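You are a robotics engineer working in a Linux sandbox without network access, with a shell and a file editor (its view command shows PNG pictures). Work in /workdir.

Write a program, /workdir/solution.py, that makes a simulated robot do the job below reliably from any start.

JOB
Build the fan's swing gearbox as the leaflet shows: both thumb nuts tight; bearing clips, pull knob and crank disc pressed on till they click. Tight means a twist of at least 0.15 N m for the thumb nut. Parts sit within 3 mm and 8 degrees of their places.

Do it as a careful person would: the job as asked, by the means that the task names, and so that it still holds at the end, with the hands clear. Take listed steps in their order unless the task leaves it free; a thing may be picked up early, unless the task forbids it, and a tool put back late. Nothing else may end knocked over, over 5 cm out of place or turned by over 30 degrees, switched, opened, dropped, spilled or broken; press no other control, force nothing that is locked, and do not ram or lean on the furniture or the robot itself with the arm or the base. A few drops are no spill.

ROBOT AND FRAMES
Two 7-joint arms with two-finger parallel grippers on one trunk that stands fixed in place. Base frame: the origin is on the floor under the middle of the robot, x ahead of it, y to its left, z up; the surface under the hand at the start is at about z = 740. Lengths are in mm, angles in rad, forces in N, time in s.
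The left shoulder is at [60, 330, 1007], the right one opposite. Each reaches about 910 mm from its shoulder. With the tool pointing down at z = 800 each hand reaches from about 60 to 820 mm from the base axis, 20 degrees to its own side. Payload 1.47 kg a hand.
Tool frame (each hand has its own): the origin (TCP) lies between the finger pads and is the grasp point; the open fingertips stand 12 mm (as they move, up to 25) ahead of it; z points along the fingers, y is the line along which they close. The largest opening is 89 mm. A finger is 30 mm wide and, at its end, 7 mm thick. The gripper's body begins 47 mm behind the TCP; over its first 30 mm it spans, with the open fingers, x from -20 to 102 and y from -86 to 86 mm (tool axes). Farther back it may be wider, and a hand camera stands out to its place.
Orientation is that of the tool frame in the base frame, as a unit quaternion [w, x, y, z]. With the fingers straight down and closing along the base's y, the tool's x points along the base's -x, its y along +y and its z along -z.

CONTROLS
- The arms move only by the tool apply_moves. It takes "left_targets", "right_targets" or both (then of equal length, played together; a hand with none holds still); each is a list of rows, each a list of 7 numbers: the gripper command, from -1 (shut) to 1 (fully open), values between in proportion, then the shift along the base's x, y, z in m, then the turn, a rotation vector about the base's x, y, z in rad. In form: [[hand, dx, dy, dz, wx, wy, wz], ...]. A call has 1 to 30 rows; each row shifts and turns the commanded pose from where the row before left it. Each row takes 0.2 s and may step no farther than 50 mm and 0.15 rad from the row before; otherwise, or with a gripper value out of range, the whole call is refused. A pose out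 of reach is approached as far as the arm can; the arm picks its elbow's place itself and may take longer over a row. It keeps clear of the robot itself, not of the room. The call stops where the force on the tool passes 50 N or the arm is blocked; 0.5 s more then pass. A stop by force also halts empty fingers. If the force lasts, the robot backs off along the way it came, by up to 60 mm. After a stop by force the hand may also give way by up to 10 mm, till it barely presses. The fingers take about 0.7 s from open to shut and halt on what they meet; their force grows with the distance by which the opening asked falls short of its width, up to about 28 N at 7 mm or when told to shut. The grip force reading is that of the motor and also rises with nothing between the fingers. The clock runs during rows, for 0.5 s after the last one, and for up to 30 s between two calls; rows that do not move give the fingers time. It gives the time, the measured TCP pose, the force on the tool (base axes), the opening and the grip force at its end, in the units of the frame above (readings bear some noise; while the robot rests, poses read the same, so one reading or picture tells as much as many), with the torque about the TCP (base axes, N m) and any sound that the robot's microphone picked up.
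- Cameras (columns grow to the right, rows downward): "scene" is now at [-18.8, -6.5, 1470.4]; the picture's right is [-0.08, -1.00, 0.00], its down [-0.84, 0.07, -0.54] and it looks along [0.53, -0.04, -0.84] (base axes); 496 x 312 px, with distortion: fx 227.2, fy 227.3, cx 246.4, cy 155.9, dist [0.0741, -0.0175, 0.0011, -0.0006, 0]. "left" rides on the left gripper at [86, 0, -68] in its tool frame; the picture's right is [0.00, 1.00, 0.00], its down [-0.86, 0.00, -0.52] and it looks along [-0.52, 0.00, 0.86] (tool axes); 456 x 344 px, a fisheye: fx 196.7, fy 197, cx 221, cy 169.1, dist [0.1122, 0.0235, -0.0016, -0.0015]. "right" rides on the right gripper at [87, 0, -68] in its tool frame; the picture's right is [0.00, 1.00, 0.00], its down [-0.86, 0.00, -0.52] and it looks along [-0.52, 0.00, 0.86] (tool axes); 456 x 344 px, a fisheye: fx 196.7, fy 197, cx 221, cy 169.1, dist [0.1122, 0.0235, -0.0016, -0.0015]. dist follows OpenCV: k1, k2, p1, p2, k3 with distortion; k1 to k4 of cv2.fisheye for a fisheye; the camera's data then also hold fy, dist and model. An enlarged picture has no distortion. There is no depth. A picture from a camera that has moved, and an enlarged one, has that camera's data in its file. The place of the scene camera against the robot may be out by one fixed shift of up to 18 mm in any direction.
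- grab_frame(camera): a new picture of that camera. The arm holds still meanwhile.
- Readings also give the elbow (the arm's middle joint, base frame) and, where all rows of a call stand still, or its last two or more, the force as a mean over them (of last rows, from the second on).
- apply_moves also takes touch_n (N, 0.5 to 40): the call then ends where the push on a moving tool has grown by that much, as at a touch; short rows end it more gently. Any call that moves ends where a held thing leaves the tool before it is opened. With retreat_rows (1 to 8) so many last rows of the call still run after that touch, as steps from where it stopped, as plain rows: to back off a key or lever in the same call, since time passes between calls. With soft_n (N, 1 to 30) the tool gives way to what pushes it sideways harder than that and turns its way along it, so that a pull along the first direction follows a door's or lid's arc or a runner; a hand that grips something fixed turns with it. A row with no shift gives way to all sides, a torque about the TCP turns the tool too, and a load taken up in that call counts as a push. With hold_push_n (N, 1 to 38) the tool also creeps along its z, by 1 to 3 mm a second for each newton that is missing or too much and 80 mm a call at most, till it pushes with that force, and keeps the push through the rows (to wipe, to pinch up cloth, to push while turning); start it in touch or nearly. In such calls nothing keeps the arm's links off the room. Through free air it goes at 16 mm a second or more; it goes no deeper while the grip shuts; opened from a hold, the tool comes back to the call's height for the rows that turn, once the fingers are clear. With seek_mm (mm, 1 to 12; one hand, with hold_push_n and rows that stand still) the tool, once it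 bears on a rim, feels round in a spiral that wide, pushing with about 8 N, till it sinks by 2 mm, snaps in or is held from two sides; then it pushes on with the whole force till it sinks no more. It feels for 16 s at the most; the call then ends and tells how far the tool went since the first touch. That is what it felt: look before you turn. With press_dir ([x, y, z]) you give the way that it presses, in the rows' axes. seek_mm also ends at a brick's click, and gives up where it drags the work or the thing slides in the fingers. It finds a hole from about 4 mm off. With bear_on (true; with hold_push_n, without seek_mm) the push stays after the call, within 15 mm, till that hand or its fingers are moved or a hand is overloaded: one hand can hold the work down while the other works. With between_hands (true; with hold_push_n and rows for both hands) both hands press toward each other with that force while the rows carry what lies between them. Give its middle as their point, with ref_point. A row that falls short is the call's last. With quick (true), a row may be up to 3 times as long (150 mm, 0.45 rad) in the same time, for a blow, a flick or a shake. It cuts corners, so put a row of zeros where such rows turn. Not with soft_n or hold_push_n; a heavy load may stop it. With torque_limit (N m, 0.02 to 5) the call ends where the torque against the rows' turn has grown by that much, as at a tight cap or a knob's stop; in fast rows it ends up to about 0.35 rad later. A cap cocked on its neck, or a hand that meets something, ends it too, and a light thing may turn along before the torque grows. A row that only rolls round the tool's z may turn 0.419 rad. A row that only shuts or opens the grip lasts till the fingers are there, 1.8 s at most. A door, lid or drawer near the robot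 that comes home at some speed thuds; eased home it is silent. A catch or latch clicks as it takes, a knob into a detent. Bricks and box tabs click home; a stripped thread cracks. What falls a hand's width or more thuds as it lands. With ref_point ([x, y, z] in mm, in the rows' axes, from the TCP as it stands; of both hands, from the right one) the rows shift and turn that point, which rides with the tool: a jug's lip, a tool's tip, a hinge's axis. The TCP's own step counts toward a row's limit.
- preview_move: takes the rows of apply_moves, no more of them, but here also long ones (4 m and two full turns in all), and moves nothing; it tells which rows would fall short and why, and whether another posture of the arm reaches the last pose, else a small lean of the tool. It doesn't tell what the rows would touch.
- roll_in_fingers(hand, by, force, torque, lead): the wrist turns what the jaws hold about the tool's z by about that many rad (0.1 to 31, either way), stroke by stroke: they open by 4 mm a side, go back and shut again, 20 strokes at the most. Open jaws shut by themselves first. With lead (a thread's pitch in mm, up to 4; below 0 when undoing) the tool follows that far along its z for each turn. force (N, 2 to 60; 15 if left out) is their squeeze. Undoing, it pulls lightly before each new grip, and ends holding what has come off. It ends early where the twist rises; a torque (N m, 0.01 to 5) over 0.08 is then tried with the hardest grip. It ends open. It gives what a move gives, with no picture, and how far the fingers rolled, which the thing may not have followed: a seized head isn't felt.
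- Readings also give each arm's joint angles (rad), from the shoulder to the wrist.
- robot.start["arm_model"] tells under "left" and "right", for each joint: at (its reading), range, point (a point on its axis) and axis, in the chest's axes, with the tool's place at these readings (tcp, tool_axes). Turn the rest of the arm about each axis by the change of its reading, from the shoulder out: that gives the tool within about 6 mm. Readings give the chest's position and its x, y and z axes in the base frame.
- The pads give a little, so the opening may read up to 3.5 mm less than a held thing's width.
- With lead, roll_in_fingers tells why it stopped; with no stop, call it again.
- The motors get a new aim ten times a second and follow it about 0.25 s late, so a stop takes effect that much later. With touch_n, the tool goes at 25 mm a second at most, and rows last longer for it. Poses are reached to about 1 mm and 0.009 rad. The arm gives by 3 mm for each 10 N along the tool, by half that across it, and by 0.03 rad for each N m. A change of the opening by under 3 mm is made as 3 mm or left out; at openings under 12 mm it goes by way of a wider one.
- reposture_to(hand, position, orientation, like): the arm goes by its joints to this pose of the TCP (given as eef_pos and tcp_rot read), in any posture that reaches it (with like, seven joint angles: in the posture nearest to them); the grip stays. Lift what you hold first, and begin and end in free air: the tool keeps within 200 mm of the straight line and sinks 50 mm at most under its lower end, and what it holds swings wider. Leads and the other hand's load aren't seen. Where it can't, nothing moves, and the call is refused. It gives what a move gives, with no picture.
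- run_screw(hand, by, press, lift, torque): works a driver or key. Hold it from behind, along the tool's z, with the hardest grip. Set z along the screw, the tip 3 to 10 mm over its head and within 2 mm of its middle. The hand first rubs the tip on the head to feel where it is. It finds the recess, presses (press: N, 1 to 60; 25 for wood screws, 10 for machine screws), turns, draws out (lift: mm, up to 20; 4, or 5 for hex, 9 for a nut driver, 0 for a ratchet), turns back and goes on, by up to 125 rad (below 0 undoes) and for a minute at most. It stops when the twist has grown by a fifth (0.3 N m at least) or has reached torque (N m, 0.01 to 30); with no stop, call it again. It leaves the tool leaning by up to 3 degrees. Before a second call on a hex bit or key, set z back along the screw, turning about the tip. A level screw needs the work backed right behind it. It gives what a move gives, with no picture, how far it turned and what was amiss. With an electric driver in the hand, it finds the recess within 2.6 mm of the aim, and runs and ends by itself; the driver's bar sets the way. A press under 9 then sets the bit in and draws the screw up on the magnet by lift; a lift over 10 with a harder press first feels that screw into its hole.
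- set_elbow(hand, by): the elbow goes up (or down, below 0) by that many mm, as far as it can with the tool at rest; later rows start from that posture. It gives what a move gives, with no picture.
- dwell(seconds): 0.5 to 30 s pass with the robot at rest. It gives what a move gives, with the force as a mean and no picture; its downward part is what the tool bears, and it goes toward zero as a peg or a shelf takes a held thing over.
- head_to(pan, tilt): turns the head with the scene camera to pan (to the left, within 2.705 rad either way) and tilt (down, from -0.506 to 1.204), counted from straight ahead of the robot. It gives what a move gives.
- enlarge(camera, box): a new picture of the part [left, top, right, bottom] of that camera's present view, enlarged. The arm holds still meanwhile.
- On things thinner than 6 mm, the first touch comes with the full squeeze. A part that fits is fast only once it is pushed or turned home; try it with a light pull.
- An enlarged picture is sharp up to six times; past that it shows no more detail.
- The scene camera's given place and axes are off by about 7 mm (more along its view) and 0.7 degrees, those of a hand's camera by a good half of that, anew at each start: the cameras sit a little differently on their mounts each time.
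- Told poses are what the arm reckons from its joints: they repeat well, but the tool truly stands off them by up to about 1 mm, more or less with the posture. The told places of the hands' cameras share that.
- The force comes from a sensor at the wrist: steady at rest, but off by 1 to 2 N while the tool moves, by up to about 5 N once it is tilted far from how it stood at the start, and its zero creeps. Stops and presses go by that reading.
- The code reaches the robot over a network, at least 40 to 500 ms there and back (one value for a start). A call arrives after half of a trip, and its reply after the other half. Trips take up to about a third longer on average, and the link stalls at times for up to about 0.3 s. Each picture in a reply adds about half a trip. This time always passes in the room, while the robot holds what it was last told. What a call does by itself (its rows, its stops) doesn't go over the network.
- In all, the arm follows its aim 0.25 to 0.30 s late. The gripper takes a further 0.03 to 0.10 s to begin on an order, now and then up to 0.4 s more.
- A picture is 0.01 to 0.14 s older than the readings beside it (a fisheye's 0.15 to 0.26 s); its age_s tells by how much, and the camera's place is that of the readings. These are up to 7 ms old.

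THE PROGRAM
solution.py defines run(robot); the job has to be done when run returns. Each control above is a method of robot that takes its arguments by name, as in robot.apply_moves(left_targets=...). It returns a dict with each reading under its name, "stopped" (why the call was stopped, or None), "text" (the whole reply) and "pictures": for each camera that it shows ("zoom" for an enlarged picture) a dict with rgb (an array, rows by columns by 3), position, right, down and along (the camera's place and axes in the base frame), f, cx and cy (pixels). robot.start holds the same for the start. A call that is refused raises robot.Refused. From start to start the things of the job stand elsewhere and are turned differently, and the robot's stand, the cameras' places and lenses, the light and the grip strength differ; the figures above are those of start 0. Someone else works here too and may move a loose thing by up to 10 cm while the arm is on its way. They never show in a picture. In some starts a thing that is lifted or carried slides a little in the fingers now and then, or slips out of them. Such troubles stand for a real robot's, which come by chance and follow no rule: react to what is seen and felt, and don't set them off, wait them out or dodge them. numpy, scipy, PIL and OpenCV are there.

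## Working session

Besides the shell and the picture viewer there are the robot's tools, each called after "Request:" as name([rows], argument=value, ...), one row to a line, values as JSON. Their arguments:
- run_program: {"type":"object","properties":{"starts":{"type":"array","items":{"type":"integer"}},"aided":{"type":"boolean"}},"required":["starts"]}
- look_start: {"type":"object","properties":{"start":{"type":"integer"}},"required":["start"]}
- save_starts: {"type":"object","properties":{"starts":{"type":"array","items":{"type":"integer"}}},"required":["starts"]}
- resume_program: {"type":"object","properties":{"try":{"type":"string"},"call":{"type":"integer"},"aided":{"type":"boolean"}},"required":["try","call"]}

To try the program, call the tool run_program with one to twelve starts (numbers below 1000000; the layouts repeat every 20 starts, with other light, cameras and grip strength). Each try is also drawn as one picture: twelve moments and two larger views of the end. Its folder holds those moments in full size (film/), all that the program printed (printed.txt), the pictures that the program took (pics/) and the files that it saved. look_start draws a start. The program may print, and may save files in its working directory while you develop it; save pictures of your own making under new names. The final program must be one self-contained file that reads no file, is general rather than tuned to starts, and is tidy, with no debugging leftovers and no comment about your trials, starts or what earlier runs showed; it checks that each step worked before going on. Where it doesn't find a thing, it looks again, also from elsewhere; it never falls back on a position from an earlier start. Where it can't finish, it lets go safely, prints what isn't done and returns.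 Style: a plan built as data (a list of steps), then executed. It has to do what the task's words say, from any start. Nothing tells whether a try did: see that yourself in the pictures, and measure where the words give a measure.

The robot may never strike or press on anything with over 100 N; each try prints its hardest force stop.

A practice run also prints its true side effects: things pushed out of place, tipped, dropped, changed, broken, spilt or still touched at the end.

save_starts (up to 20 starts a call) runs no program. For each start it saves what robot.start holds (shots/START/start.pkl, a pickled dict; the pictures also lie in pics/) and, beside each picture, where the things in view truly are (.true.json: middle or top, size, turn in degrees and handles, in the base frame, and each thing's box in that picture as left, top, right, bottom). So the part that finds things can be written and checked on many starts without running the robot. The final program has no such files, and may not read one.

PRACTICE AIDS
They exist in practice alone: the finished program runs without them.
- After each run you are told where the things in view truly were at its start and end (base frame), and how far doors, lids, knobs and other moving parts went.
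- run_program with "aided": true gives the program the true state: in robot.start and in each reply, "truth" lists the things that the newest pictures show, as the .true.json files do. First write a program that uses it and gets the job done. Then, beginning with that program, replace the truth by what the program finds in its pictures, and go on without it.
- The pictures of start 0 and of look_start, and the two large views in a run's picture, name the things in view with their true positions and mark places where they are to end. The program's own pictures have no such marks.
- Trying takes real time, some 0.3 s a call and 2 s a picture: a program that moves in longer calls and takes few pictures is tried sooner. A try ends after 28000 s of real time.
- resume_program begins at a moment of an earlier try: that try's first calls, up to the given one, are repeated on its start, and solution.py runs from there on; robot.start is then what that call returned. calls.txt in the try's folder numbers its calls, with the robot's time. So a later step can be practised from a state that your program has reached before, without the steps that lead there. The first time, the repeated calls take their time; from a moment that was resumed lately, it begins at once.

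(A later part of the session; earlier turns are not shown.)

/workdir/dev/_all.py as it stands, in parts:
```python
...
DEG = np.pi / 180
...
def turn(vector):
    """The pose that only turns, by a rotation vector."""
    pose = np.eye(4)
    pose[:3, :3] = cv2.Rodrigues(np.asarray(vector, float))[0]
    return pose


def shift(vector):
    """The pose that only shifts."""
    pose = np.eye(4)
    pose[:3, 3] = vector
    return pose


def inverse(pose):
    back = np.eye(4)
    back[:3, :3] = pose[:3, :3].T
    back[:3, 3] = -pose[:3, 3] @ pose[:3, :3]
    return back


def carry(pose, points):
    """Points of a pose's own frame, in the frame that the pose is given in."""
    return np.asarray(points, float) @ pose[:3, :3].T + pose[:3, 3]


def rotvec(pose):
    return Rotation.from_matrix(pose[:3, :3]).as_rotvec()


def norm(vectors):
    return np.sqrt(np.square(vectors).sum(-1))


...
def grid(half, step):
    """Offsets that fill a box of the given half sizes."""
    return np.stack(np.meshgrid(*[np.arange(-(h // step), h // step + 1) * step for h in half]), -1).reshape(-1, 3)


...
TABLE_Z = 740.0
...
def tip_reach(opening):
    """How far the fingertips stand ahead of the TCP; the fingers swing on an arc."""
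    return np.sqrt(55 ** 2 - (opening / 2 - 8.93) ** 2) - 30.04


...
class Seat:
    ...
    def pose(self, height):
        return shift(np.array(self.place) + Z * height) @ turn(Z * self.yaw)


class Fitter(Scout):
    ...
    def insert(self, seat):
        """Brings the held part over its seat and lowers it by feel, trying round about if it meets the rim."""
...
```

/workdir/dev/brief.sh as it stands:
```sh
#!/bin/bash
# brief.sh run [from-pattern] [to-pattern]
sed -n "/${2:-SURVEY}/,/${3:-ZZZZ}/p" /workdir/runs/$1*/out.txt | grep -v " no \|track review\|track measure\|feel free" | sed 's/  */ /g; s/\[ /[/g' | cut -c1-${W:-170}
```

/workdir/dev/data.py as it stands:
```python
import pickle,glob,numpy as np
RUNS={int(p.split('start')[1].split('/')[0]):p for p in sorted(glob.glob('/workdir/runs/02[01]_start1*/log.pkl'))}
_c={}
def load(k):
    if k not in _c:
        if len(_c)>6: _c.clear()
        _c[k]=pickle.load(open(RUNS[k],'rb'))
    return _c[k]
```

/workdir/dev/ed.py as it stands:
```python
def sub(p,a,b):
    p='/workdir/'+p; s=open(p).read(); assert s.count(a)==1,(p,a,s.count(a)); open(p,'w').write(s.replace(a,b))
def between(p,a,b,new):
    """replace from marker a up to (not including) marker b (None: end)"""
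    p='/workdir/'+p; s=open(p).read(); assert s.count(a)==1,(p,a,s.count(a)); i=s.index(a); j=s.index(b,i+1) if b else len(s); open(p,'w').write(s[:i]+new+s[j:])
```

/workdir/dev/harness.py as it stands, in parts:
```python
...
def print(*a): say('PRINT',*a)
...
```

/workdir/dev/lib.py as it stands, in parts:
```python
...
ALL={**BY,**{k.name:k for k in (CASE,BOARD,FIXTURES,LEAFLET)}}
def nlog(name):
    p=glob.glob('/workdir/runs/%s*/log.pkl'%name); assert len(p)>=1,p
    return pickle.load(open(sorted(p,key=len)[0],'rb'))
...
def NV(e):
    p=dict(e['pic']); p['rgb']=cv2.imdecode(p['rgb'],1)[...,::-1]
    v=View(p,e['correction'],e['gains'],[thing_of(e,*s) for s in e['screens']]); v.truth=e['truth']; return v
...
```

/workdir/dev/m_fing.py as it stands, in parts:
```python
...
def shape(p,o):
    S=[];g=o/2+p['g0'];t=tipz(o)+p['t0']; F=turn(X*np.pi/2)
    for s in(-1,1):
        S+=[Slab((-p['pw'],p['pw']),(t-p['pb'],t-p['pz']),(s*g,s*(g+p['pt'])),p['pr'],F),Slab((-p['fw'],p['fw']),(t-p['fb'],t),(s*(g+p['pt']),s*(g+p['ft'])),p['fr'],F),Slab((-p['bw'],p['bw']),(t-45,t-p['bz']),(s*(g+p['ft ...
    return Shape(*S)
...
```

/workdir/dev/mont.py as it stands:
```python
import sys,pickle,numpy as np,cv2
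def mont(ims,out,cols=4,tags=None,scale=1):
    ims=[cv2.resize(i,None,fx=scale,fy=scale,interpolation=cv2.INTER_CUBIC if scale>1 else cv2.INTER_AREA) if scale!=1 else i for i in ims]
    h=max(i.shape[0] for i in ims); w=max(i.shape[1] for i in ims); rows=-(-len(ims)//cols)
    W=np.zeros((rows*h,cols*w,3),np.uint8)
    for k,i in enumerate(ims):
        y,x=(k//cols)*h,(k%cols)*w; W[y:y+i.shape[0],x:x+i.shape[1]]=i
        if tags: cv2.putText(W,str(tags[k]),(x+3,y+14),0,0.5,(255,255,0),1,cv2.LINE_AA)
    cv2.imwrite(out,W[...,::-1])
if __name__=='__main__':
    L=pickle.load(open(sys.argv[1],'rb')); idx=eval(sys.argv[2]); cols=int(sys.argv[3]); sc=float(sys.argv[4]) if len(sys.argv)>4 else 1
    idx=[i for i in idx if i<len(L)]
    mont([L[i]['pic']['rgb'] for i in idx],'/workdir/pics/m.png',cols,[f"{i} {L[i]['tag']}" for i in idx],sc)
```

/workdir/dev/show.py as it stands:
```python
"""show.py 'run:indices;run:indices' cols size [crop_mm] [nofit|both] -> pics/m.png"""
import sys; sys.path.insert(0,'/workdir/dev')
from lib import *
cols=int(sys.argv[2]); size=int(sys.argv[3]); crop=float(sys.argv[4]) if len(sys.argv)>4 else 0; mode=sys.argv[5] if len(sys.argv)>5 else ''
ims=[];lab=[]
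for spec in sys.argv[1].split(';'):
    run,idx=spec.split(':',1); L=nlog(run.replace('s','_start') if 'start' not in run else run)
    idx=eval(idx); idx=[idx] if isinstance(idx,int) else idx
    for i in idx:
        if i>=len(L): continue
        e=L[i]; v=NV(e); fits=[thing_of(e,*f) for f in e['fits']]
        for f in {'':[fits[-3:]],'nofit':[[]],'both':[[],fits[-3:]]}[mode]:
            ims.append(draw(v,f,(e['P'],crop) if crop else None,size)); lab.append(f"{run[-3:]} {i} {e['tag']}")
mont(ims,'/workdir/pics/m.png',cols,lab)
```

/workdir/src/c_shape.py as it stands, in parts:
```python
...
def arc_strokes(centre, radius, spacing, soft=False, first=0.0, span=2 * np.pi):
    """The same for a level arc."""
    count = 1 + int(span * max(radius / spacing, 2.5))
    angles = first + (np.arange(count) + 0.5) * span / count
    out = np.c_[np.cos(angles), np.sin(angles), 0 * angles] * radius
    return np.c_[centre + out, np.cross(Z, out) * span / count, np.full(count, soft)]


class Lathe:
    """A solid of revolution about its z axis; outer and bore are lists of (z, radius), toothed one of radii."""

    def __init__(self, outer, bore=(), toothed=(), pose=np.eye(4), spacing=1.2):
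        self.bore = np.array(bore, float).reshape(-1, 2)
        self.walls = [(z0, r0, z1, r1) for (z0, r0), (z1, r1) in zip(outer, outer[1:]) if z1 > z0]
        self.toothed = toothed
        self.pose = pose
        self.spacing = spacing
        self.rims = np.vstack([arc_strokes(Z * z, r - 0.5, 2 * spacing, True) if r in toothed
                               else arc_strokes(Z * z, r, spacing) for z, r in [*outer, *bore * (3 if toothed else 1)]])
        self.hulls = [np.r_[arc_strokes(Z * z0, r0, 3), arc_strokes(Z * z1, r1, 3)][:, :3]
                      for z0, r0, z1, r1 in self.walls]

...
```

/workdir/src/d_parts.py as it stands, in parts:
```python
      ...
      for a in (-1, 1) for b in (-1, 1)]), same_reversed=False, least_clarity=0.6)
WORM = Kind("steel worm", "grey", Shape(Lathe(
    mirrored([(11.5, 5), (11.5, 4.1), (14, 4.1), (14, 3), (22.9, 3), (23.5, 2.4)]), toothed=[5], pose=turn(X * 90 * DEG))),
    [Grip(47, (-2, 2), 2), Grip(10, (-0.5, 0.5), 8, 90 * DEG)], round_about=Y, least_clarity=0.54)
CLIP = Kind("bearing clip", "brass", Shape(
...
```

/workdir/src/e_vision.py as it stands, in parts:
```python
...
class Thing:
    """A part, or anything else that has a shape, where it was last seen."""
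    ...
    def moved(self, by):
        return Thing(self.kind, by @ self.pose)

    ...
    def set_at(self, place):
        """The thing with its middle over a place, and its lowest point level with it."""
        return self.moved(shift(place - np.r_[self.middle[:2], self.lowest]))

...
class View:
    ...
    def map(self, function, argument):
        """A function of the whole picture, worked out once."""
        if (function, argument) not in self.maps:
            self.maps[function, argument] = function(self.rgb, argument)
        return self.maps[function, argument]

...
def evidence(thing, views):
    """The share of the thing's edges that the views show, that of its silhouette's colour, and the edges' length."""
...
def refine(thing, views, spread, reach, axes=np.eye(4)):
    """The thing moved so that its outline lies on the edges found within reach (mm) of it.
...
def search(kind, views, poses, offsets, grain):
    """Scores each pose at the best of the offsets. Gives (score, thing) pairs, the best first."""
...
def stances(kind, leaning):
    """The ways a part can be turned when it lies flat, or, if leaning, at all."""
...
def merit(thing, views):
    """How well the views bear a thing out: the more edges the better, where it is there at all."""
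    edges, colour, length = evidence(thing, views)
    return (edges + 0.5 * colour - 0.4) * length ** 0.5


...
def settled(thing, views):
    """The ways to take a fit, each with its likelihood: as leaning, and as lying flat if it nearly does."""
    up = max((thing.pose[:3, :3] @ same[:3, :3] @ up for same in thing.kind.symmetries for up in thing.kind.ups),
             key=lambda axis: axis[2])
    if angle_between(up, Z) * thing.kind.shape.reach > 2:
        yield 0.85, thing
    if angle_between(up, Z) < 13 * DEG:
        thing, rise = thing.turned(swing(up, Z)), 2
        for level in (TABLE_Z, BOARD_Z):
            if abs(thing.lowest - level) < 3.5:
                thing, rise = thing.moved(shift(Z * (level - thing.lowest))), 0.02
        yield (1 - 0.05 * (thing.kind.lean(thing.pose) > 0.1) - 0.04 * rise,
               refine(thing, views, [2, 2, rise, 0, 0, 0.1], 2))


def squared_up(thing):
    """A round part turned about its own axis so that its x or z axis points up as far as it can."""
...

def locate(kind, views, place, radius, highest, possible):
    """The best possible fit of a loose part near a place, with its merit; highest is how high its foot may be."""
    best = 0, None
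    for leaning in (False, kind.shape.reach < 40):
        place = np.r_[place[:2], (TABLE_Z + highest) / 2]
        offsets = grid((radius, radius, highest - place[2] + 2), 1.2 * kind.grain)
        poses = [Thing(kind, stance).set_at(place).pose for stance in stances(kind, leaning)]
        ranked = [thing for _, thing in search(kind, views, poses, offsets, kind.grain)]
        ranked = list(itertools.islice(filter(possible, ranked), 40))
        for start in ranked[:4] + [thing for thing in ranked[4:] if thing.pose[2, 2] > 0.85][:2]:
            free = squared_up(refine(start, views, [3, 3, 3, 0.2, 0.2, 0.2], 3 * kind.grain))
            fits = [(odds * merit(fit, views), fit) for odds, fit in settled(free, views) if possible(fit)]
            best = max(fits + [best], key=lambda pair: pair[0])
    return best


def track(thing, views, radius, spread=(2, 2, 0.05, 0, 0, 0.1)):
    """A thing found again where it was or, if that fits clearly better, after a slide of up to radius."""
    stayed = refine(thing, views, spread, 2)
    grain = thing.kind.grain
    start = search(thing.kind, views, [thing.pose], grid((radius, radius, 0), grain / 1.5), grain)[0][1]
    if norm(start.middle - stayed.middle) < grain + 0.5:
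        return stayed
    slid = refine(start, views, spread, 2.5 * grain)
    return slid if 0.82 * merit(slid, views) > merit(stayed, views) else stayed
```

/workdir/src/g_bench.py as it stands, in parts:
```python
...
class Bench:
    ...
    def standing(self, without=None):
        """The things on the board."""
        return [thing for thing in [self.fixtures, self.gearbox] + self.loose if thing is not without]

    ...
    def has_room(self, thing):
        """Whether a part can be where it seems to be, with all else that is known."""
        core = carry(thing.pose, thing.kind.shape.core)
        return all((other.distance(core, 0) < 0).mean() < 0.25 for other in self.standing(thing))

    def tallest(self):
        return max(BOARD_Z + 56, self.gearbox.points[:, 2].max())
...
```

```bash
cd /workdir && cat > /tmp/e.py <<'EOF'
exec(open('/workdir/dev/ed.py').read())
between('src/e_vision.py','def locate(','def track(','''def locate(kind, views, place, radius, highest, possible):
    """The best possible fit of a loose part near a place, with its merit; highest is how high its foot may be."""
    best = 0, None
    level = (TABLE_Z + highest) / 2
    for leaning, again in ((False, False), (False, True), (True, False))[:2 + (kind.shape.reach < 40)]:
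        centre, span = (best[1].middle, radius / 2) if again and best[1] else (place, radius)
        offsets = grid((span, span, highest - level + 2), 1.2 * kind.grain)
        poses = [Thing(kind, stance).set_at(np.r_[centre[:2], level]).pose for stance in stances(kind, leaning)]
        ranked = [thing for _, thing in search(kind, views, poses, offsets, kind.grain)]
        ranked = list(itertools.islice(filter(possible, ranked), 40))
        for start in ranked[:4] + [thing for thing in ranked[4:] if thing.pose[2, 2] > 0.85][:2]:
            free = squared_up(refine(start, views, [3, 3, 3, 0.2, 0.2, 0.2], 3 * kind.grain))
            ways = [*settled(free, views), *([] if leaning else settled(start, views))]
            best = max([best] + [(odds * merit(fit, views), fit) for odds, fit in ways if possible(fit)],
                       key=lambda pair: pair[0])
    return best


''')
sub('src/e_vision.py',"refine(thing, views, [2, 2, rise, 0, 0, 0.1], 2))","refine(thing, views, [2, 2, rise, 0, 0, 0.1], 1 + 2 * thing.kind.grain))")
sub('src/g_bench.py',"for other in self.standing(thing))\n\n    def tallest","for other in self.standing(thing) + [self.board])\n\n    def tallest")
EOF
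python3 /tmp/e.py; (python3 dev/t_loc.py 0/2 '02[34]*' cover > /tmp/a.txt &  python3 dev/t_loc.py 1/2 '02[34]*' cover > /tmp/b.txt; wait); cat /tmp/a.txt /tmp/b.txt; python3 dev/show.py '023s103:76,77;023s106:58,59,77,78;023s111:72,73' 4 300 70 nofit
```

```text
3t103 31 gear cover d 56 [0.4 0.9 0.4] lean 0/0 [   0.94    0.97 1149.21] 34.9 6s 
3t103 95 gear cover d 19 [0.5 0.7 0.4] lean 0/0 [   0.94    0.97 1354.03] 37.8 7s 
3t103 150 gear cover d 68 [0.4 0.6 0.4] lean 0/0 [   0.89    0.94 1347.2 ] 35.0 7s 
3t103 207 gear cover d 42 [0.3 0.7 0.4] lean 0/0 [   0.92    0.95 1574.34] 39.5 7s 
3t110 31 gear cover d 2 [-0.2 -0.6  0.4] lean 0/0 [   0.83    0.77 1803.38] 34.7 7s 
3t110 93 gear cover d 60 [-0.4 -0.7  0.4] lean 0/0 [   0.84    0.79 1721.53] 34.6 7s 
3t110 150 gear cover d 22 [-0.4 -0.4  0.4] lean 0/0 [   0.8     0.8  2125.71] 37.1 7s 
3t110 207 gear cover d 2 [-0.4 -0.5  0.4] lean 0/0 [   0.83    0.82 1856.86] 36.3 7s 
4t100 31 gear cover d 1 [0.6 0.3 0.4] lean 0/0 [   0.83    0.81 1722.77] 34.5 7s 
4t106 31 gear cover d 24 [-0.2  0.7  0.4] lean 0/0 [   0.87    0.84 1748.84] 37.3 7s 
4t111 31 gear cover d 11 [0.3 0.9 0.4] lean 0/0 [   0.89    0.94 1764.17] 40.2 7s 
3t106 31 gear cover d 24 [-0.1  0.9  0.4] lean 0/0 [   0.89    0.87 1750.86] 38.5 7s 
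3t106 96 gear cover d 7 [-0.1  0.7  0.4] lean 0/0 [   0.83    0.85 2134.72] 39.7 7s 
3t106 153 gear cover d 8 [-0.   0.8  0.4] lean 0/0 [   0.84    0.88 1849.07] 37.8 7s 
3t106 200 gear cover d 34 [0.2 0.4 1.7] lean 0/0 [   0.83    0.91 2133.56] 37.7 7s 
3t111 31 gear cover d 12 [0.2 0.8 0.3] lean 0/0 [   0.92    0.98 1766.4 ] 42.4 7s 
3t111 91 gear cover d 31 [0.4 0.6 0.4] lean 0/0 [   0.89    0.95 1719.12] 40.1 7s 
3t111 142 gear cover d 36 [0.4 0.8 0.4] lean 0/0 [   0.93    0.98 1643.  ] 41.3 7s 
3t111 189 gear cover d 53 [0.7 0.6 0.4] lean 0/0 [   0.87    0.89 2083.91] 41.5 7s 
4t103 31 gear cover d 55 [0.4 0.8 0.4] lean 0/0 [   0.95    0.97 1303.72] 37.3 6s 
4t110 31 gear cover d 2 [-0.2 -0.5  0.4] lean 0/0 [   0.82    0.8  1724.65] 34.0 7s 
4t114 31 gear cover d 66 [0.2 0.8 0.3] lean 0/0 [  0.94   0.98 944.7 ] 31.8 6s 
```

View /workdir/pics/m.png

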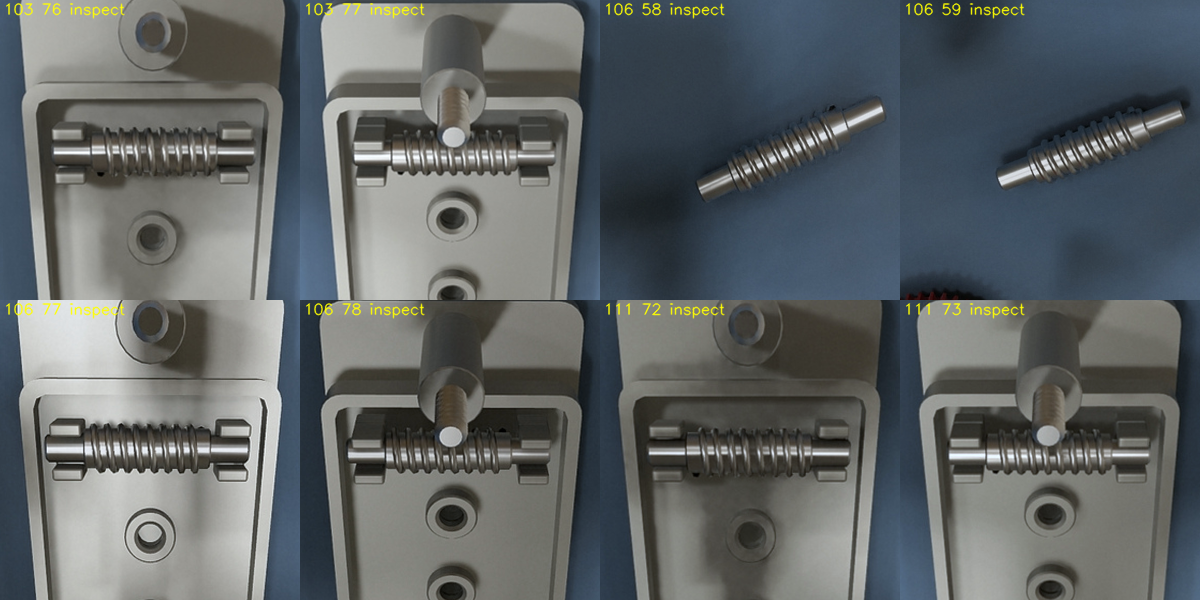

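```bash
cd /workdir && (python3 dev/t_loc.py 0/2 '02[34]*' 'steel worm' > /tmp/a.txt &  python3 dev/t_loc.py 1/2 '02[34]*' 'steel worm' > /tmp/b.txt; wait); cat /tmp/a.txt /tmp/b.txt > /tmp/old.txt; cat > /tmp/e.py <<'EOF'
exec(open('/workdir/dev/ed.py').read())
sub('src/c_shape.py','''    """A solid of revolution about its z axis; outer and bore are lists of (z, radius), toothed one of radii."""

    def __init__(self, outer, bore=(), toothed=(), pose=np.eye(4), spacing=1.2):''','''    """A solid of revolution about z; outer, bore and ribs are lists of (z, radius), toothed is one of radii."""

    def __init__(self, outer, bore=(), toothed=(), ribs=(), pose=np.eye(4), spacing=1.2):''')
sub('src/c_shape.py','''        self.rims = np.vstack([arc_strokes(Z * z, r - 0.5, 2 * spacing, True) if r in toothed
                               else arc_strokes(Z * z, r, spacing) for z, r in [*outer, *bore * (3 if toothed else 1)]])''','''        rings = [*outer, *ribs, *bore * (3 if toothed else 1)]
        self.rims = np.vstack([arc_strokes(Z * z, r - 0.5, 2 * spacing, True) if r in toothed
                               else arc_strokes(Z * z, r, spacing) for z, r in rings])''')
sub('src/d_parts.py','''(23.5, 2.4)]), toothed=[5], pose=turn(X * 90 * DEG))),''','''(23.5, 2.4)]),
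    toothed=[5], ribs=[(z, 4.6) for z in np.linspace(-10.4, 10.4, 9)], pose=turn(X * 90 * DEG))),''')
EOF
python3 /tmp/e.py; (python3 dev/t_loc.py 0/2 '02[34]*' 'steel worm' > /tmp/a.txt &  python3 dev/t_loc.py 1/2 '02[34]*' 'steel worm' > /tmp/b.txt; wait); cat /tmp/a.txt /tmp/b.txt | sed 's/.*steel worm//' | paste /tmp/old.txt - | sed 's/steel worm//; s/  */ /g'
```

```text
3t103 63 d 1 [ 0. 0.2 -0.1] lean 0/0 [ 0.42 0.52 382.89] 5.5 2s 	 d 1 [ 0.1 0.1 -0.1] lean 0/0 [ 0.43 0.52 571.36] 6.8 3s 
023_start103 77 NONE	 NONE
3t110 61 d 2 [-0.2 0.1 -0.1] lean 0/0 [ 0.46 0.55 368.97] 6.5 2s 	 d 2 [-0.1 0.1 -0.1] lean 0/0 [ 0.44 0.55 552.52] 7.4 2s 
023_start110 75 NONE	 d 0 [ 26.8 3. -17.1] lean 0/0 [ 0.67 0.85 67.15] 5.7 4s BAD
4t100 59 d 7 [ 0.3 -0.9 -0.1] lean 0/0 [ 0.34 0.57 369.51] 4.2 2s 	 d 7 [ 0.4 -0.8 -0.1] lean 0/0 [ 0.36 0.62 565.14] 6.4 3s 
4t106 59 d 8 [-0.2 0.8 -0.1] lean 0/0 [ 0.37 0.58 356.43] 4.9 2s 	 d 8 [-0.7 8. 12.1] lean 36/0 [ 0.27 0.28 610.82] 0.2 2s BAD
4t111 59 d 10 [ 0.2 -0.4 -0.1] lean 0/0 [ 0.41 0.54 392.94] 5.5 2s 	 d 10 [ 0.3 -0.4 -0.1] lean 0/0 [ 0.43 0.54 576.07] 7.2 2s 
3t106 59 d 9 [-0. 0.9 -0.1] lean 0/0 [ 0.37 0.6 356.56] 5.0 2s 	 NONE
3t106 66 d 1 [-0.5 0.2 -0.1] lean 0/177 [ 0.46 0.51 373.15] 6.0 2s 	 d 1 [ 0.8 -1.1 -0.1] lean 0/177 [ 0.49 0.29 547.53] 5.4 2s 
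3t106 78 d 1 [-6.7 1.3 0.6] lean 38/163 [ 0.42 0.01 311.82] 0.4 3s BAD	 NONE
3t111 59 d 12 [ 0.2 -0.4 -0.1] lean 0/0 [ 0.43 0.56 382.4 ] 6.0 2s 	 d 12 [ 0.3 -0.4 -0.1] lean 0/0 [ 0.44 0.56 566.03] 7.6 2s 
3t111 73 d 0 [10.3 4.7 -3.5] lean 44/0 [ 0.4 0.08 258.61] 0.6 3s BAD	 NONE
4t103 59 d 1 [-0. -0.3 -0.1] lean 0/0 [ 0.4 0.63 377.21] 6.2 2s 	 d 1 [ 0. -0.3 -0.1] lean 0/0 [ 0.43 0.63 575.34] 8.2 2s 
4t110 61 d 1 [-0.4 -0.1 -0.1] lean 0/0 [ 0.46 0.53 369.48] 6.3 2s 	 d 1 [-0.2 -0.2 -0.1] lean 0/0 [ 0.45 0.54 555.42] 7.5 2s 
4t114 63 d 1 [-0.9 1.1 -0.1] lean 0/0 [ 0.36 0.59 369.2 ] 4.9 2s 	 NONE
```

```bash
cd /workdir && cat > /tmp/e.py <<'EOF'
exec(open('/workdir/dev/ed.py').read())
sub('src/c_shape.py','''    """A solid of revolution about z; outer, bore and ribs are lists of (z, radius), toothed is one of radii."""

    def __init__(self, outer, bore=(), toothed=(), ribs=(), pose=np.eye(4), spacing=1.2):''','''    """A solid of revolution about its z axis; outer and bore are lists of (z, radius), toothed one of radii."""

    def __init__(self, outer, bore=(), toothed=(), pose=np.eye(4), spacing=1.2):''')
sub('src/c_shape.py','rings = [*outer, *ribs, ','rings = [*outer, ')
sub('src/d_parts.py','''ribs=[(z, 4.6) for z in np.linspace(-10.4, 10.4, 9)], ''','')
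EOF
python3 /tmp/e.py; git init -q . 2>/dev/null; printf 'runs\nshots\npics\n__pycache__\nstart*\n' > .gitignore; git add -A >/dev/null 2>&1; git -c user.name=x -c user.email=x@x commit -qm wip; grep -B3 -A1 "left the tool" runs/02[34]*/out.txt | sed 's/  */ /g; s/runs.02//; s/.out.txt//' | cut -c1-150
```

```text
4_start103-1063 c571 v160 track review gearbox at [639.6 91.1 783.1] lean 0 yaw 86.4 err ? ev [ 0.51 0.83 2162.7 ] moved [ 0.68 0.61 -0.01]
4_start103-1063 c571 v160 track review clutch sleeve at [683.1 -35.4 752.5] lean 0 yaw -160.0 err [0.1 0.6 0.5] ev [ 0.72 0.93 149.22] moved [ 0.19 0.
4_start103-1063 c571 v160 goal [511. 51.1 776. ] yaw -105 tilt -7 lean 0 0.3s
4_start103:1070 c572 v160 STOPPED apply_moves stopped in row 26 (left hand): the held thing left the tool; the commanded pose is now the measured one
4_start103-1070 c572 v160 PRINT Trying to put on the worm wheel: the white worm wheel slipped from the fingers.
--
4_start110- 756 c325 v99 track glance bearing clip at [557.8 46.9 770. ] lean 173 yaw -180.8 err [ 1.8 -0.1 2. ] ev [ 0.33 0.61 113.4 ] moved [ 2.39 -
4_start110- 758 c326 v99 feel free tips [-46.7 24.3 24.2] miss [0.1 0.2 0.3] F [-0.1 -0.4 0.2]
4_start110- 760 c327 v99 opening 18.5 asked 11.6
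4_start110: 764 c329 v99 STOPPED apply_moves stopped in row 4 (left hand): the held thing left the tool; the commanded pose is now the measured one
4_start110- 764 c329 v99 PRINT Trying to put on the second bearing clip: the bearing clip slipped from the fingers.
--
4_start111- 720 c380 v116 opening 6.0 asked 0
4_start111- 724 c383 v117 load [-0.2 0.4 -0. ] pitch -0.1 [ 0.67 0.19 84.68] err [0.1 0.2 0.1] | slid [-9.6 0.2 9.2] pitch 7.7 [ 0.67 0.19 87.9 ] 0.6s
4_start111- 724 c383 v117 goal [436.9 -26. 811.1] yaw -90 tilt 0 lean 0 0.0s
4_start111: 727 c384 v117 STOPPED apply_moves stopped in row 9 (left hand): the held thing left the tool; the commanded pose is now the measured one
4_start111- 727 c384 v117 PRINT Trying to put in the second steel axle: the long steel axle slipped from the fingers.
--
4_start114- 520 c244 v80 opening 18.5 asked 11.6
4_start114- 529 c249 v81 load [-0.2 -0.2 -0. ] pitch -0.9 [ 0.84 0.87 116.22] err [ 0.1 -0.5 -0.7] | slid [-3.5 -0.1 3.3] pitch -2.1 [ 0.81 0.83 120.7
4_start114- 529 c249 v81 goal [488. 164.4 779. ] yaw -15 tilt -25 lean 116 0.0s
4_start114: 534 c250 v81 STOPPED apply_moves stopped in row 23 (left hand): the held thing left the tool; the commanded pose is now the measured one
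4_start114- 534 c250 v81 PRINT Trying to put on the first bearing clip: the bearing clip slipped from the fingers.bash: git: command not found
```

```bash
cd /workdir && rm -f .gitignore; dev/brief.sh 024_start106 "STEP put on the first bearing" "STEP put in the brass" | grep -v "track glance" | cut -c1-130; grep -h " load " runs/024*/out.txt | sed 's/  */ /g; s/\[ /[/g' | awk -F'[][]' '{split($4,a," "); if (a[1]<0.5) print}' | cut -c1-170
```

```text
 448 c217 v70 STEP put on the first bearing clip real 462 cpu 94
 448 c217 v70 grasp bearing clip none 0.5s
 448 c217 v70 grasp bearing clip 5.08 left w19 o33 pitch -38 tip [-9.5 0. 2.1] tool [374.8 232.3 777.2] yaw 101 tilt 52 6.0s
 474 c225 v72 opening 18.4 asked 11.6
 481 c228 v73 load [-0.2 -0.2 -0.1] pitch 0.5 [0.78 0.59 98. ] err [-0.2 0.1 -0.6] | slid [-4.7 -0.2 4.2] pitch 1.7 [0.75 0.49 109
 481 c228 v73 goal [561.3 225.9 777.9] yaw -120 tilt -19 lean 19 0.5s
 495 c234 v74 load [0.1 -0.1 0.5] pitch 1.8 [0.83 0.92 102.07] err [-1. -0.3 0.1] | slid [-3.4 -0. 4.2] pitch 5.8 [0.85 0.89 115.9
 498 c235 v74 feel TOUCH part [-160.3 -34.8 7. ] low -0.1 miss [0.2 1. 1.7] F [1.2 1.1 -0.4]
 504 c238 v74 grasp bearing clip none 0.2s
 504 c238 v74 grasp bearing clip 4.87 left w19 o33 pitch -30 tip [-10.9 0. 1.8] tool [385.1 -30.8 775.9] yaw -155 tilt 60 6.4s
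 530 c248 v76 opening 18.4 asked 11.6
 540 c253 v77 load [0. -0.1 0.1] pitch 0.1 [0.83 0.23 95.07] err [0.6 0.6 -0.1] | slid [-4.5 -0.1 5.3] pitch 9.2 [0.73 0.35 109.86
 540 c253 v77 goal [538.2 202.1 779.3] yaw 30 tilt -11 lean 19 0.4s
 555 c259 v78 load [0.2 0. 0.2] pitch -0.0 [0.82 0.44 97.34] err [0.7 0.6 -0.6] | slid [-3.5 0.1 4.7] pitch 9.2 [0.72 0.75 109.75]
 556 c260 v78 feel TOUCH part [-159.4 -34.7 18.4] low 11.3 miss [-0.1 0.2 13. ] F [-0.6 -0.1 0.6]
 568 c267 v80 locate bearing clip at [553.1 213.2 753.9] lean 0 yaw -120.9 err [0.1 0.2 -0.1] ev [0.54 0.78 261.05] merit 138 OK 6
 568 c267 v80 grasp bearing clip 1.05 left w19 o33 pitch -0 tip [6. 0. 3.9] tool [550. 208. 776.9] yaw -121 tilt 0 0.1s
 595 c278 v82 opening 18.4 asked 11.6
 599 c281 v83 load [0. 0. 0.7] pitch 1.5 [0.8 0.91 92.37] err [-1.1 -1. -1.3] | slid [-2.6 0. 3.6] pitch 3.9 [0.83 0.91 98.04] 0.7
 599 c281 v83 goal [610.3 97.1 793.1] yaw 0 tilt -1 lean 0 0.0s
 611 c286 v85 load [-0. -0.1 0.4] pitch 0.3 [0.77 0.91 93.14] err [1.2 0.9 -1.9] | slid [-2.4 -0.1 2.9] pitch 0.8 [0.77 0.92 97.94
 615 c290 v87 load [-0.3 0.3 -0.3] pitch 0.0 [0.79 0.9 90.59] err [1. -0. -2.3] | slid [-2.6 0.3 2.1] pitch -0.0 [0.73 0.91 97.07]
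 619 c292 v87 feel TOUCH part [-45.8 19. 23.9] low 18.0 miss [-0. -0.5 5.3] F [-0.2 0.3 -0.2]
 633 c303 v89 MEASURE bearing clip True miss [-0. -1. -0.7] ang 4.9 ev [0.41 0.4 217.54] err [2.6 0.4 -0.4]
 633 c303 v89 STEP press the first bearing clip home real 652 cpu 118
 646 c311 v91 feel TOUCH tips [-46.5 19.8 26.8] miss [0.7 0.1 3.7] F [0.3 0.5 -0.1]
 649 c313 v91 force [-2.9 1.8 9.5] tips [-46.3 20.2 26.8]
 650 c314 v91 force [-6.3 3.1 16.3] tips [-46.2 20.5 26.9]
 652 c315 v91 force [-5.5 2.6 20.9] tips [-46.2 20.6 26.9]
 653 c316 v91 force [-9.7 4. 29.6] tips [-46.1 20.9 26.9]
 654 c317 v91 force [-8.5 3.2 32.3] tips [-46.1 20.9 26.9]
 656 c318 v91 force [-7.4 3.7 35.8] tips [-46.1 21.1 26.9]
 659 c320 v91 set_elbow
 665 c325 v93 MEASURE bearing clip True miss [-0.6 -0.8 0.4] ang 1.7 ev [0.33 0.23 195.84] err [8.7 0.5 0.3]
 665 c325 v93 STEP put on the second bearing clip real 702 cpu 119
 673 c331 v95 locate bearing clip at [596.9 97.5 768.2] lean 0 yaw -179.9 err [-0.1 0.5 0.2] ev [0.75 0.92 228.14] merit 184 OK 17
 673 c331 v95 grasp bearing clip 5.57 left w19 o33 pitch -0 tip [-13.5 0. 2.9] tool [610.4 97.5 790.1] yaw -180 tilt 0 3.3s
 709 c341 v97 opening 18.4 asked 11.6
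 713 c344 v98 load [-0.1 0.2 0.5] pitch 0.8 [0.77 0.9 91.16] err [-0.7 0.1 0. ] | slid [-4. 0.2 3.7] pitch 0.4 [0.82 0.92 100.91] 
 713 c344 v98 goal [554.3 96.9 790.7] yaw -0 tilt -1 lean 0 0.0s
 724 c350 v100 load [-0.3 -0.2 0.2] pitch 0.7 [0.78 0.9 88.58] err [0.6 0.9 -1. ] | slid [-3.5 -0.2 2.8] pitch 0.7 [0.84 0.91 98.3
 729 c354 v102 load [-0.3 0. -0.3] pitch 0.5 [0.82 0.9 88.57] err [0.7 0.5 -1.1] | slid [-3.1 0. 1.9] pitch 0.5 [0.84 0.91 98.3 ] 
 732 c356 v102 feel TOUCH part [-46.5 -18.7 21.9] low 16.0 miss [0.3 0. 3.2] F [-0.1 0.3 0.5]
 742 c363 v104 MEASURE bearing clip True miss [0.2 0.2 1.4] ang 0.9 ev [0.76 0.89 224.93] err [-0.3 0.9 -0.8]
 742 c363 v104 STEP press the second bearing clip home real 802 cpu 138
 756 c371 v106 feel TOUCH tips [-46.3 -19.4 27.9] miss [-0.4 -0.1 4.8] F [0.3 0.2 -0.1]
 758 c373 v106 force [-3.2 2. 9.8] tips [-46.3 -19.1 27.7]
 760 c374 v106 force [-5. 2.2 15.8] tips [-46.2 -18.8 27.6]
 761 c375 v106 HEARD heard: snap
 761 c375 v106 force [-9. 3.7 22. ] tips [-46.5 -19.1 26.5]
 764 c377 v106 set_elbow
 770 c382 v108 MEASURE bearing clip True miss [-0. -0.1 0.9] ang 1.3 ev [0.78 0.88 188.96] err [-0.7 0.9 1.4]
 770 c382 v108 STEP put in the brass axle real 840 cpu 139
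 553 c271 v88 load [-0.2 0.2 0. ] pitch 0.6 [0.43 0.25 104.07] err [0.8 0.8 1.6] | slid [-2.8 -0. 6.7] pitch 13.6 [0.79 0.78 112.4 ] 0.6s
 645 c299 v93 load [-0.3 -0. -0. ] pitch 3.2 [0.48 0.55 113.78] err [0.4 0.7 3.1] | slid [-6.8 0. 6.7] pitch 9.2 [0.59 0.63 129.04] 0.8s
1063 c536 v151 load [-0.1 0.2 0. ] pitch -0.1 [0.49 0.32 73.29] err [0.4 0.3 0.3] | slid [-10.9 -0.8 11.2] pitch 8.5 [0.37 0.46 84.28] 0.9s
```

```bash
cd /workdir && cat > /tmp/t.py <<'EOF'
import sys; sys.path.insert(0,'/workdir/dev')
from lib import *
for run in ['024_start%d'%s for s in (100,103,106,110,111,114)]:
    L=nlog(run); out=[]
    for i,e in enumerate(L):
        if e['tag']=='check_load':
            h=Thing(ALL[e['load'][0]],e['pose']@e['load'][1])
            T=[t for t in e['truth'] if t['name']==h.kind.name]
            if not T: continue
            t=min(T,key=lambda t:norm(t['centre']-h.middle))
            p=carry(inverse(e['pose']),t['centre']); d=t['tilt']-np.arccos(h.pose[2,2])/DEG
            out.append('%s%d %s %.1f,%.1f t%.0f|'%('\n' if not L[i-1]['load'] else '',i,h.kind.name[-5:],p[0],p[2],d))
    print(run,*out)
EOF
python3 /tmp/t.py
```

```text
024_start100 
64  worm 1.1,19.6 t-0| 66  worm 1.8,19.8 t1| 68  worm 1.7,19.8 t-0| 
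73  clip -11.3,26.1 t-0| 75  clip -11.0,26.0 t1| 77  clip -11.8,26.1 t1| 79  clip -10.4,25.1 t-0| 
82  clip -10.6,26.9 t-5| 83  clip -10.7,26.4 t-7| 
88  clip 6.4,22.6 t-5| 90  clip 6.3,22.7 t3| 92  clip 6.4,22.4 t1| 
103  clip -3.3,19.0 t-0| 105  clip -4.1,18.5 t-0| 107  clip -4.2,19.1 t1| 
120  axle -0.8,27.1 t-0| 122  axle -0.7,26.1 t1|
024_start103 
64  worm -0.1,20.5 t1| 66  worm -0.2,20.8 t1| 68  worm 0.4,20.4 t1| 
73  clip -11.4,27.6 t0| 74  clip -11.1,27.4 t-1| 
77  clip -7.6,27.1 t0| 78  clip -7.9,27.4 t0| 
83  clip 5.9,22.6 t0| 85  clip 6.4,21.9 t2| 87  clip 6.2,21.8 t2| 
98  clip -6.5,22.8 t6| 102  clip -6.1,23.8 t10| 
107  clip -5.6,21.8 t-0| 109  clip -5.4,22.0 t1| 111  clip -5.5,22.4 t2| 
128  axle -4.3,26.5 t-1| 130  axle -4.7,26.4 t1| 132  axle -4.5,25.9 t-0| 
137  axle 0.8,34.4 t-0| 139  axle 0.5,34.0 t-0| 141  axle 0.9,34.3 t-0| 
146  axle 0.3,34.4 t-0| 148  axle 0.2,34.6 t-0| 150  axle 0.5,34.0 t-0| 
155 wheel 9.5,19.0 t-0| 157 wheel 9.6,19.2 t1| 159 wheel 9.7,19.7 t1|
024_start106 
64  worm 0.3,20.4 t-0| 66  worm -0.5,21.2 t-0| 68  worm -0.4,20.1 t-0| 
73  clip -9.5,27.5 t-0| 74  clip -9.2,28.2 t-1| 
77  clip -10.8,26.2 t-1| 78  clip -9.6,26.3 t-0| 
83  clip 6.8,22.8 t-0| 85  clip 6.5,22.5 t2| 87  clip 6.0,21.8 t2| 
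98  clip -13.2,22.1 t-0| 100  clip -13.6,21.2 t1| 102  clip -13.9,20.8 t2| 
111  axle -0.9,25.9 t-0| 113  axle -1.1,26.9 t-0| 115  axle -0.9,25.8 t-0| 
120  axle -0.9,33.9 t-0| 122  axle 0.3,34.2 t-0| 124  axle -0.2,33.4 t1| 
129  axle 1.4,33.8 t-0| 131  axle 1.2,33.9 t-0| 133  axle 0.9,33.8 t-0|
024_start110 
66  worm 0.0,21.5 t-0| 68  worm 0.4,21.2 t-0| 70  worm 0.0,21.4 t-0| 
75  clip -6.2,28.1 t-0| 76  clip -5.8,27.5 t0| 
79  clip -2.3,27.1 t-3| 80  clip -2.2,26.5 t-2| 
85  clip 7.4,22.0 t0| 87  clip 6.4,22.7 t1| 89  clip 6.9,22.1 t1| 
105  clip -5.4,22.5 t-0| 107  clip -6.0,21.8 t1| 109  clip -5.6,21.3 t2| 
118  axle 0.4,26.5 t-0| 120  axle 0.9,26.1 t-0| 122  axle 0.8,26.5 t-0| 
127  axle -0.5,34.2 t-0| 129  axle -0.1,34.4 t-0| 131  axle 0.4,34.1 t-0| 
136  axle 0.9,34.3 t-0| 138  axle 0.0,34.0 t-0| 140  axle 0.9,33.6 t-0|
024_start111 
64  worm 0.4,20.9 t1| 66  worm -0.2,21.7 t-0| 68  worm 0.2,21.0 t-0| 
73  clip -11.7,28.9 t0| 75  clip -11.8,28.6 t1| 77  clip -11.6,28.7 t1| 
86  clip -12.2,26.8 t0| 88  clip -11.2,28.2 t1| 90  clip -11.1,28.0 t1| 
99  axle 0.4,26.8 t1| 101  axle 0.3,26.0 t-0| 103  axle 0.1,26.5 t-0| 
108  axle -0.7,33.6 t-0| 110  axle -0.6,33.5 t-0| 112  axle -1.0,33.5 t-0| 
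117  axle 0.1,33.9 t-0| 
140  axle -5.4,35.1 t0| 142  axle -4.3,34.6 t-0| 144  axle -4.4,34.7 t-0|
024_start114 
68  worm 0.3,21.4 t-0| 70  worm -0.4,21.4 t-0| 72  worm -0.7,20.9 t-0| 
77  clip -16.1,22.6 t0| 78  clip -15.5,23.0 t-1| 
81  clip -2.3,27.9 t0| 
87  clip -10.7,27.2 t-5| 88  clip -10.3,26.1 t-7| 
93  clip -8.8,27.7 t-175| 94  clip -8.7,27.4 t-53| 
99  clip -5.6,27.3 t-0| 100  clip -6.2,28.4 t2| 
105  clip 5.9,22.1 t-0| 107  clip 6.8,21.8 t1| 109  clip 7.1,21.8 t1| 
120  clip -7.2,21.7 t7| 122  clip -5.5,21.6 t5| 124  clip -5.5,21.8 t2| 
133  axle -0.6,26.4 t-0| 135  axle 0.3,26.6 t-0| 137  axle 0.3,26.4 t-0| 
142  axle 0.6,34.4 t-0| 144  axle 0.5,34.3 t-0| 146  axle 0.9,34.2 t-0| 
151  axle 0.4,34.4 t-0| 153  axle 0.7,33.9 t-0| 155  axle 0.4,33.6 t-0|
```

```bash
cd /workdir && cat >> src/e_vision.py <<'EOF'
def in_fingers(held, view, pads):
    """A held part fitted as it was or, if that fits clearly better, after a slide and a turn between the pads.

    One view cannot tell how far away the part is, so it is only moved across the line of sight.
    """
    ray = (held.middle - view.eye) @ pads[:3, :3]
    axes = pads @ turn(Y * np.arctan2(ray[0], ray[2]))
    stayed = refine(held, [view], [0.5, 0.1, 0, 0, 0.002, 0], 1.5, axes)
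    pitches = np.arange(-30, 31, 3) * DEG
    poses = [pads @ turn(Y * pitch) @ inverse(pads) @ held.pose for pitch in pitches]
    ranked = search(held.kind, [view], poses, np.outer(np.arange(-6, 14, 0.5), pads[:3, 2]), held.kind.grain)
    slid = [refine(start, [view], [1, 0.1, 0, 0, 0.05, 0], 1.5, axes) for _, start in ranked[:3]]
    return max([stayed] + slid, key=lambda fit: evidence(fit, [view])[0] + 0.1 * (fit is stayed))


EOF
cat > dev/t_load.py <<'EOF'
import sys; sys.path.insert(0,'/workdir/dev')
from lib import *
import os,collections
k,n=map(int,sys.argv[1].split('/'))
runs=sorted(os.path.basename(p) for p in glob.glob('/workdir/runs/'+sys.argv[2]))[k::n]
for run in runs:
    L=nlog(run)
    for i,e in enumerate(L):
        if e['tag']=='check_load':
            if not L[i-1]['load']: load=Thing(ALL[e['load'][0]],e['load'][1])
            h=load.moved(e['pose']); v=NV(e); pads=e['pose']@shift(Z*(tip_reach(e['opening'])-5))
            T=[t for t in e['truth'] if t['name']==h.kind.name]
            if not T or (len(sys.argv)>3 and not any(w in h.kind.name for w in sys.argv[3].split(','))): continue
            t=min(T,key=lambda t:norm(t['centre']-h.middle))
            f=in_fingers(h,v,pads); load=f.moved(inverse(e['pose']))
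            def d(a,b): return '%4.1f %4.1f p%3.0f'%(*((a.middle-b.middle)@pads[:3,:3])[::2],rotvec(a.pose@inverse(b.pose))@pads[:3,1]/DEG)
            s=[d(in_fingers(f.moved(pads@shift(Z*dz)@turn(Y*p*DEG)@inverse(pads)),v,pads),f) for dz,p in ((-4,0),(0,9),(-3,-8))]
            print(run[-3:],i,h.kind.name[-5:],'err %4.1f %4.1f'%tuple(((f.middle-t['centre'])@pads[:3,:3])[::2]),'mv',d(f,h),'ev %.2f'%evidence(f,[v])[0],'|',' | '.join(s))
EOF
(python3 dev/t_load.py 0/2 '024*1[01][036]' > /tmp/a.txt &  python3 dev/t_load.py 1/2 '024*1[01][036]' > /tmp/b.txt; wait); cat /tmp/b.txt
```

```text
103 64  worm err -0.5  0.6 mv -0.3 -0.3 p -0 ev 0.50 |  0.9 -1.2 p-24 |  0.3 -0.2 p  9 | -0.2 -0.1 p 13
103 66  worm err -0.5  0.2 mv -0.1 -0.1 p  0 ev 0.56 |  0.2 -0.4 p 30 |  0.3 -0.1 p  9 | -0.1 -0.0 p  4
103 68  worm err -1.1  0.6 mv  0.1  0.1 p -0 ev 0.62 |  0.4 -0.4 p 24 |  0.2 -0.2 p  9 |  0.2 -0.2 p-14
103 73  clip err -0.2 -0.5 mv  0.1  0.1 p  0 ev 0.78 |  1.2  0.4 p 14 |  1.4 -0.1 p 12 |  1.3  0.3 p 15
103 74  clip err -0.5 -0.3 mv -0.1 -0.1 p  0 ev 0.85 |  1.2  0.4 p 15 |  0.4  0.9 p  9 |  0.5  0.9 p 13
103 77  clip err -0.2  0.2 mv -0.3 -0.3 p  0 ev 0.77 | -0.1  0.1 p -0 |  0.0  0.0 p  1 | -0.4  0.4 p  0
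103 78  clip err -0.3 -0.4 mv -0.3 -0.3 p -0 ev 0.73 |  0.1 -0.1 p -0 | -0.0 -0.0 p -1 | -0.4  0.4 p -1
103 83  clip err -0.7 -0.1 mv -0.1 -0.1 p  0 ev 0.66 | -0.0  0.2 p  2 | -0.1  0.3 p  2 | -0.2  0.4 p  2
103 85  clip err -1.3  0.5 mv -0.1 -0.1 p  0 ev 0.73 | -0.3  0.4 p  3 |  0.1 -0.1 p -0 | -0.3  0.3 p -0
103 87  clip err -1.2  0.5 mv -0.0 -0.0 p  0 ev 0.78 |  0.3 -0.3 p  0 |  0.1 -0.1 p  0 | -0.4  0.4 p  0
103 98  clip err  0.6 -0.8 mv  0.1  0.1 p  0 ev 0.53 | -0.3  1.0 p  9 |  0.1  0.6 p  9 | -0.6  1.3 p  9
103 102  clip err  0.5 -1.1 mv  0.2  0.6 p 10 ev 0.55 |  0.3 -0.2 p  1 |  0.1  0.5 p  9 | -0.3  0.4 p  0
103 107  clip err -0.5  1.1 mv -0.1 -0.1 p  0 ev 0.73 |  0.1  0.0 p  2 |  0.1  0.1 p  2 | -0.4  0.5 p  2
103 109  clip err -0.6  1.0 mv  0.2  0.2 p  0 ev 0.73 | -0.0  0.2 p  3 |  0.0  0.4 p  9 | -0.5  0.6 p  3
103 111  clip err -0.7  0.3 mv -0.4 -0.4 p -0 ev 0.71 |  0.6 -0.7 p -2 |  0.0 -0.1 p -3 | -0.2  0.1 p -2
103 128  axle err -0.3 -0.2 mv  0.4 -1.3 p  2 ev 0.72 | -0.2  0.2 p -0 | -0.0 -0.0 p -0 | -0.5  0.4 p  0
103 130  axle err  0.2  0.1 mv  0.1  0.1 p -0 ev 0.69 |  0.3 -0.3 p -0 |  0.6 -0.6 p -0 | -0.2  0.2 p  0
103 132  axle err  0.1  0.6 mv  0.0  0.0 p  0 ev 0.71 | -0.2  0.1 p -0 |  0.6 -0.6 p -0 | -0.2  0.2 p  0
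103 137  axle err -0.5 -0.2 mv -0.2 -0.2 p  0 ev 0.57 |  0.2 -3.8 p -0 |  2.2 -0.3 p  9 | -1.4 -2.6 p -8
103 139  axle err -0.1  0.3 mv  0.1  0.1 p -0 ev 0.60 |  0.2 -3.8 p -0 |  3.1  0.4 p  9 | -1.2 -2.4 p -8
103 141  axle err -0.6 -0.1 mv -0.1 -0.1 p  0 ev 0.61 |  0.2 -3.8 p -0 |  3.1  0.4 p  9 | -1.3 -2.4 p -8
103 146  axle err -0.1 -0.2 mv -0.0 -0.0 p  0 ev 0.65 |  0.6 -2.0 p  1 |  2.2 -0.3 p  9 | -1.2 -2.4 p -8
103 148  axle err  0.0 -0.4 mv -0.0 -0.0 p -0 ev 0.67 |  0.3 -3.7 p -0 |  2.2 -0.3 p  9 | -1.2 -2.4 p -8
103 150  axle err -0.5 -0.0 mv -0.2 -0.2 p  0 ev 0.53 | -0.5 -4.5 p  0 |  2.0 -0.3 p  9 | -1.2 -2.5 p -8
103 155 wheel err  0.6 -0.2 mv -0.2 -0.2 p -0 ev 0.65 |  1.1 -1.3 p -1 |  0.4 -0.6 p -1 |  0.4 -0.6 p -1
103 157 wheel err  0.8 -0.3 mv  0.2  0.2 p -0 ev 0.61 |  1.0 -1.3 p -2 |  0.6 -0.9 p -1 |  0.4 -0.6 p -2
103 159 wheel err  0.9 -0.5 mv  0.2  0.2 p -0 ev 0.61 |  0.2 -0.4 p -1 |  0.3 -0.7 p -2 |  0.1 -1.4 p -8
110 66  worm err -0.2 -0.8 mv -0.2 -0.2 p  0 ev 0.57 |  1.0 -1.0 p-24 |  0.2 -0.2 p  9 | -0.1  0.1 p 19
110 68  worm err -0.5 -0.3 mv  0.2  0.2 p  0 ev 0.58 |  0.9 -9.3 p-12 |  0.3 -0.2 p  9 |  0.2 -2.4 p -8
110 70  worm err -0.4 -0.8 mv -0.3 -0.3 p -0 ev 0.59 |  0.3 -0.4 p 24 |  0.2 -0.2 p  9 | -0.2  0.1 p 16
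110 75  clip err -0.1 -0.2 mv -0.1 -0.1 p  0 ev 0.75 | -0.2  0.2 p -0 | -0.3  0.3 p -0 | -0.4  0.4 p -0
110 76  clip err -0.3  0.7 mv  0.3  0.3 p -0 ev 0.75 |  0.2 -0.3 p -1 | -0.0 -0.0 p -1 |  0.2 -0.2 p -0
110 79  clip err -1.9  1.4 mv -0.2 -0.2 p  3 ev 0.81 | -0.2  0.3 p  0 |  0.0  0.0 p  1 | -0.5  0.5 p -0
110 80  clip err -1.6  2.3 mv  0.3  0.3 p -0 ev 0.78 |  0.3 -0.3 p -0 | -0.4  0.3 p -1 | -0.2  0.2 p -1
110 85  clip err -1.4  0.7 mv -0.3 -0.2 p  0 ev 0.74 |  0.0  0.0 p  1 |  0.0  0.0 p  1 | -0.3  0.3 p  1
110 87  clip err  0.0  0.4 mv  0.4  0.3 p  0 ev 0.75 | -0.1  0.2 p  1 |  0.0 -0.0 p  0 | -0.5  0.5 p  0
110 89  clip err -0.7  0.7 mv -0.2 -0.2 p  0 ev 0.76 |  0.2 -0.2 p  0 |  0.0 -0.0 p  0 | -0.4  0.4 p -0
110 105  clip err -0.9  0.1 mv -0.0 -0.0 p  0 ev 0.67 | -0.2  0.3 p  4 |  0.4 -0.3 p  3 | -0.2  0.4 p  4
110 107  clip err -0.2  1.0 mv  0.2  0.2 p  0 ev 0.72 | -0.2  0.4 p  4 |  0.0  0.0 p  2 | -0.5  0.6 p  3
110 109  clip err -0.9  1.1 mv -0.3 -0.4 p  0 ev 0.74 | -0.2  0.3 p  1 | -0.0  0.0 p  0 | -0.5  0.5 p  1
110 118  axle err -0.3 -0.1 mv -0.3 -0.3 p  0 ev 0.69 | -0.2  0.1 p -0 |  0.0  0.0 p  0 | -0.4  0.3 p  0
110 120  axle err -0.4  0.6 mv  0.4  0.3 p  0 ev 0.71 | -0.3  0.4 p  0 |  0.0  0.0 p  0 | -0.5  0.6 p  0
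110 122  axle err -0.5  0.0 mv -0.2 -0.2 p  0 ev 0.65 | -0.1  0.1 p -0 |  0.8 -0.4 p  9 |  0.1 -1.2 p  3
110 127  axle err  0.3  0.0 mv  0.1  0.1 p  0 ev 0.55 |  0.5 -3.6 p  5 |  0.0  0.0 p  0 | -1.2 -2.4 p -8
110 129  axle err -0.1 -0.2 mv  0.0  0.0 p  0 ev 0.64 |  0.3 -3.7 p -0 |  2.2 -0.3 p  9 | -1.2 -2.5 p -8
110 131  axle err -0.8  0.0 mv -0.2 -0.1 p  0 ev 0.62 | -0.6 -1.2 p -4 |  0.6 -0.5 p  0 | -1.2 -2.4 p -8
110 136  axle err -0.4  0.2 mv  0.0  0.0 p -0 ev 0.61 |  0.6 -2.0 p  1 |  2.3 -0.3 p  9 |  0.5 -1.9 p  1
110 138  axle err  0.3  0.3 mv -0.2 -0.1 p -0 ev 0.66 |  0.4 -3.6 p -0 |  2.2 -0.3 p  9 | -1.2 -2.3 p -8
110 140  axle err -0.5  0.7 mv  0.0  0.0 p -0 ev 0.61 | -0.0 -0.0 p -0 |  0.8 -2.0 p  1 |  0.0 -1.2 p  2
```

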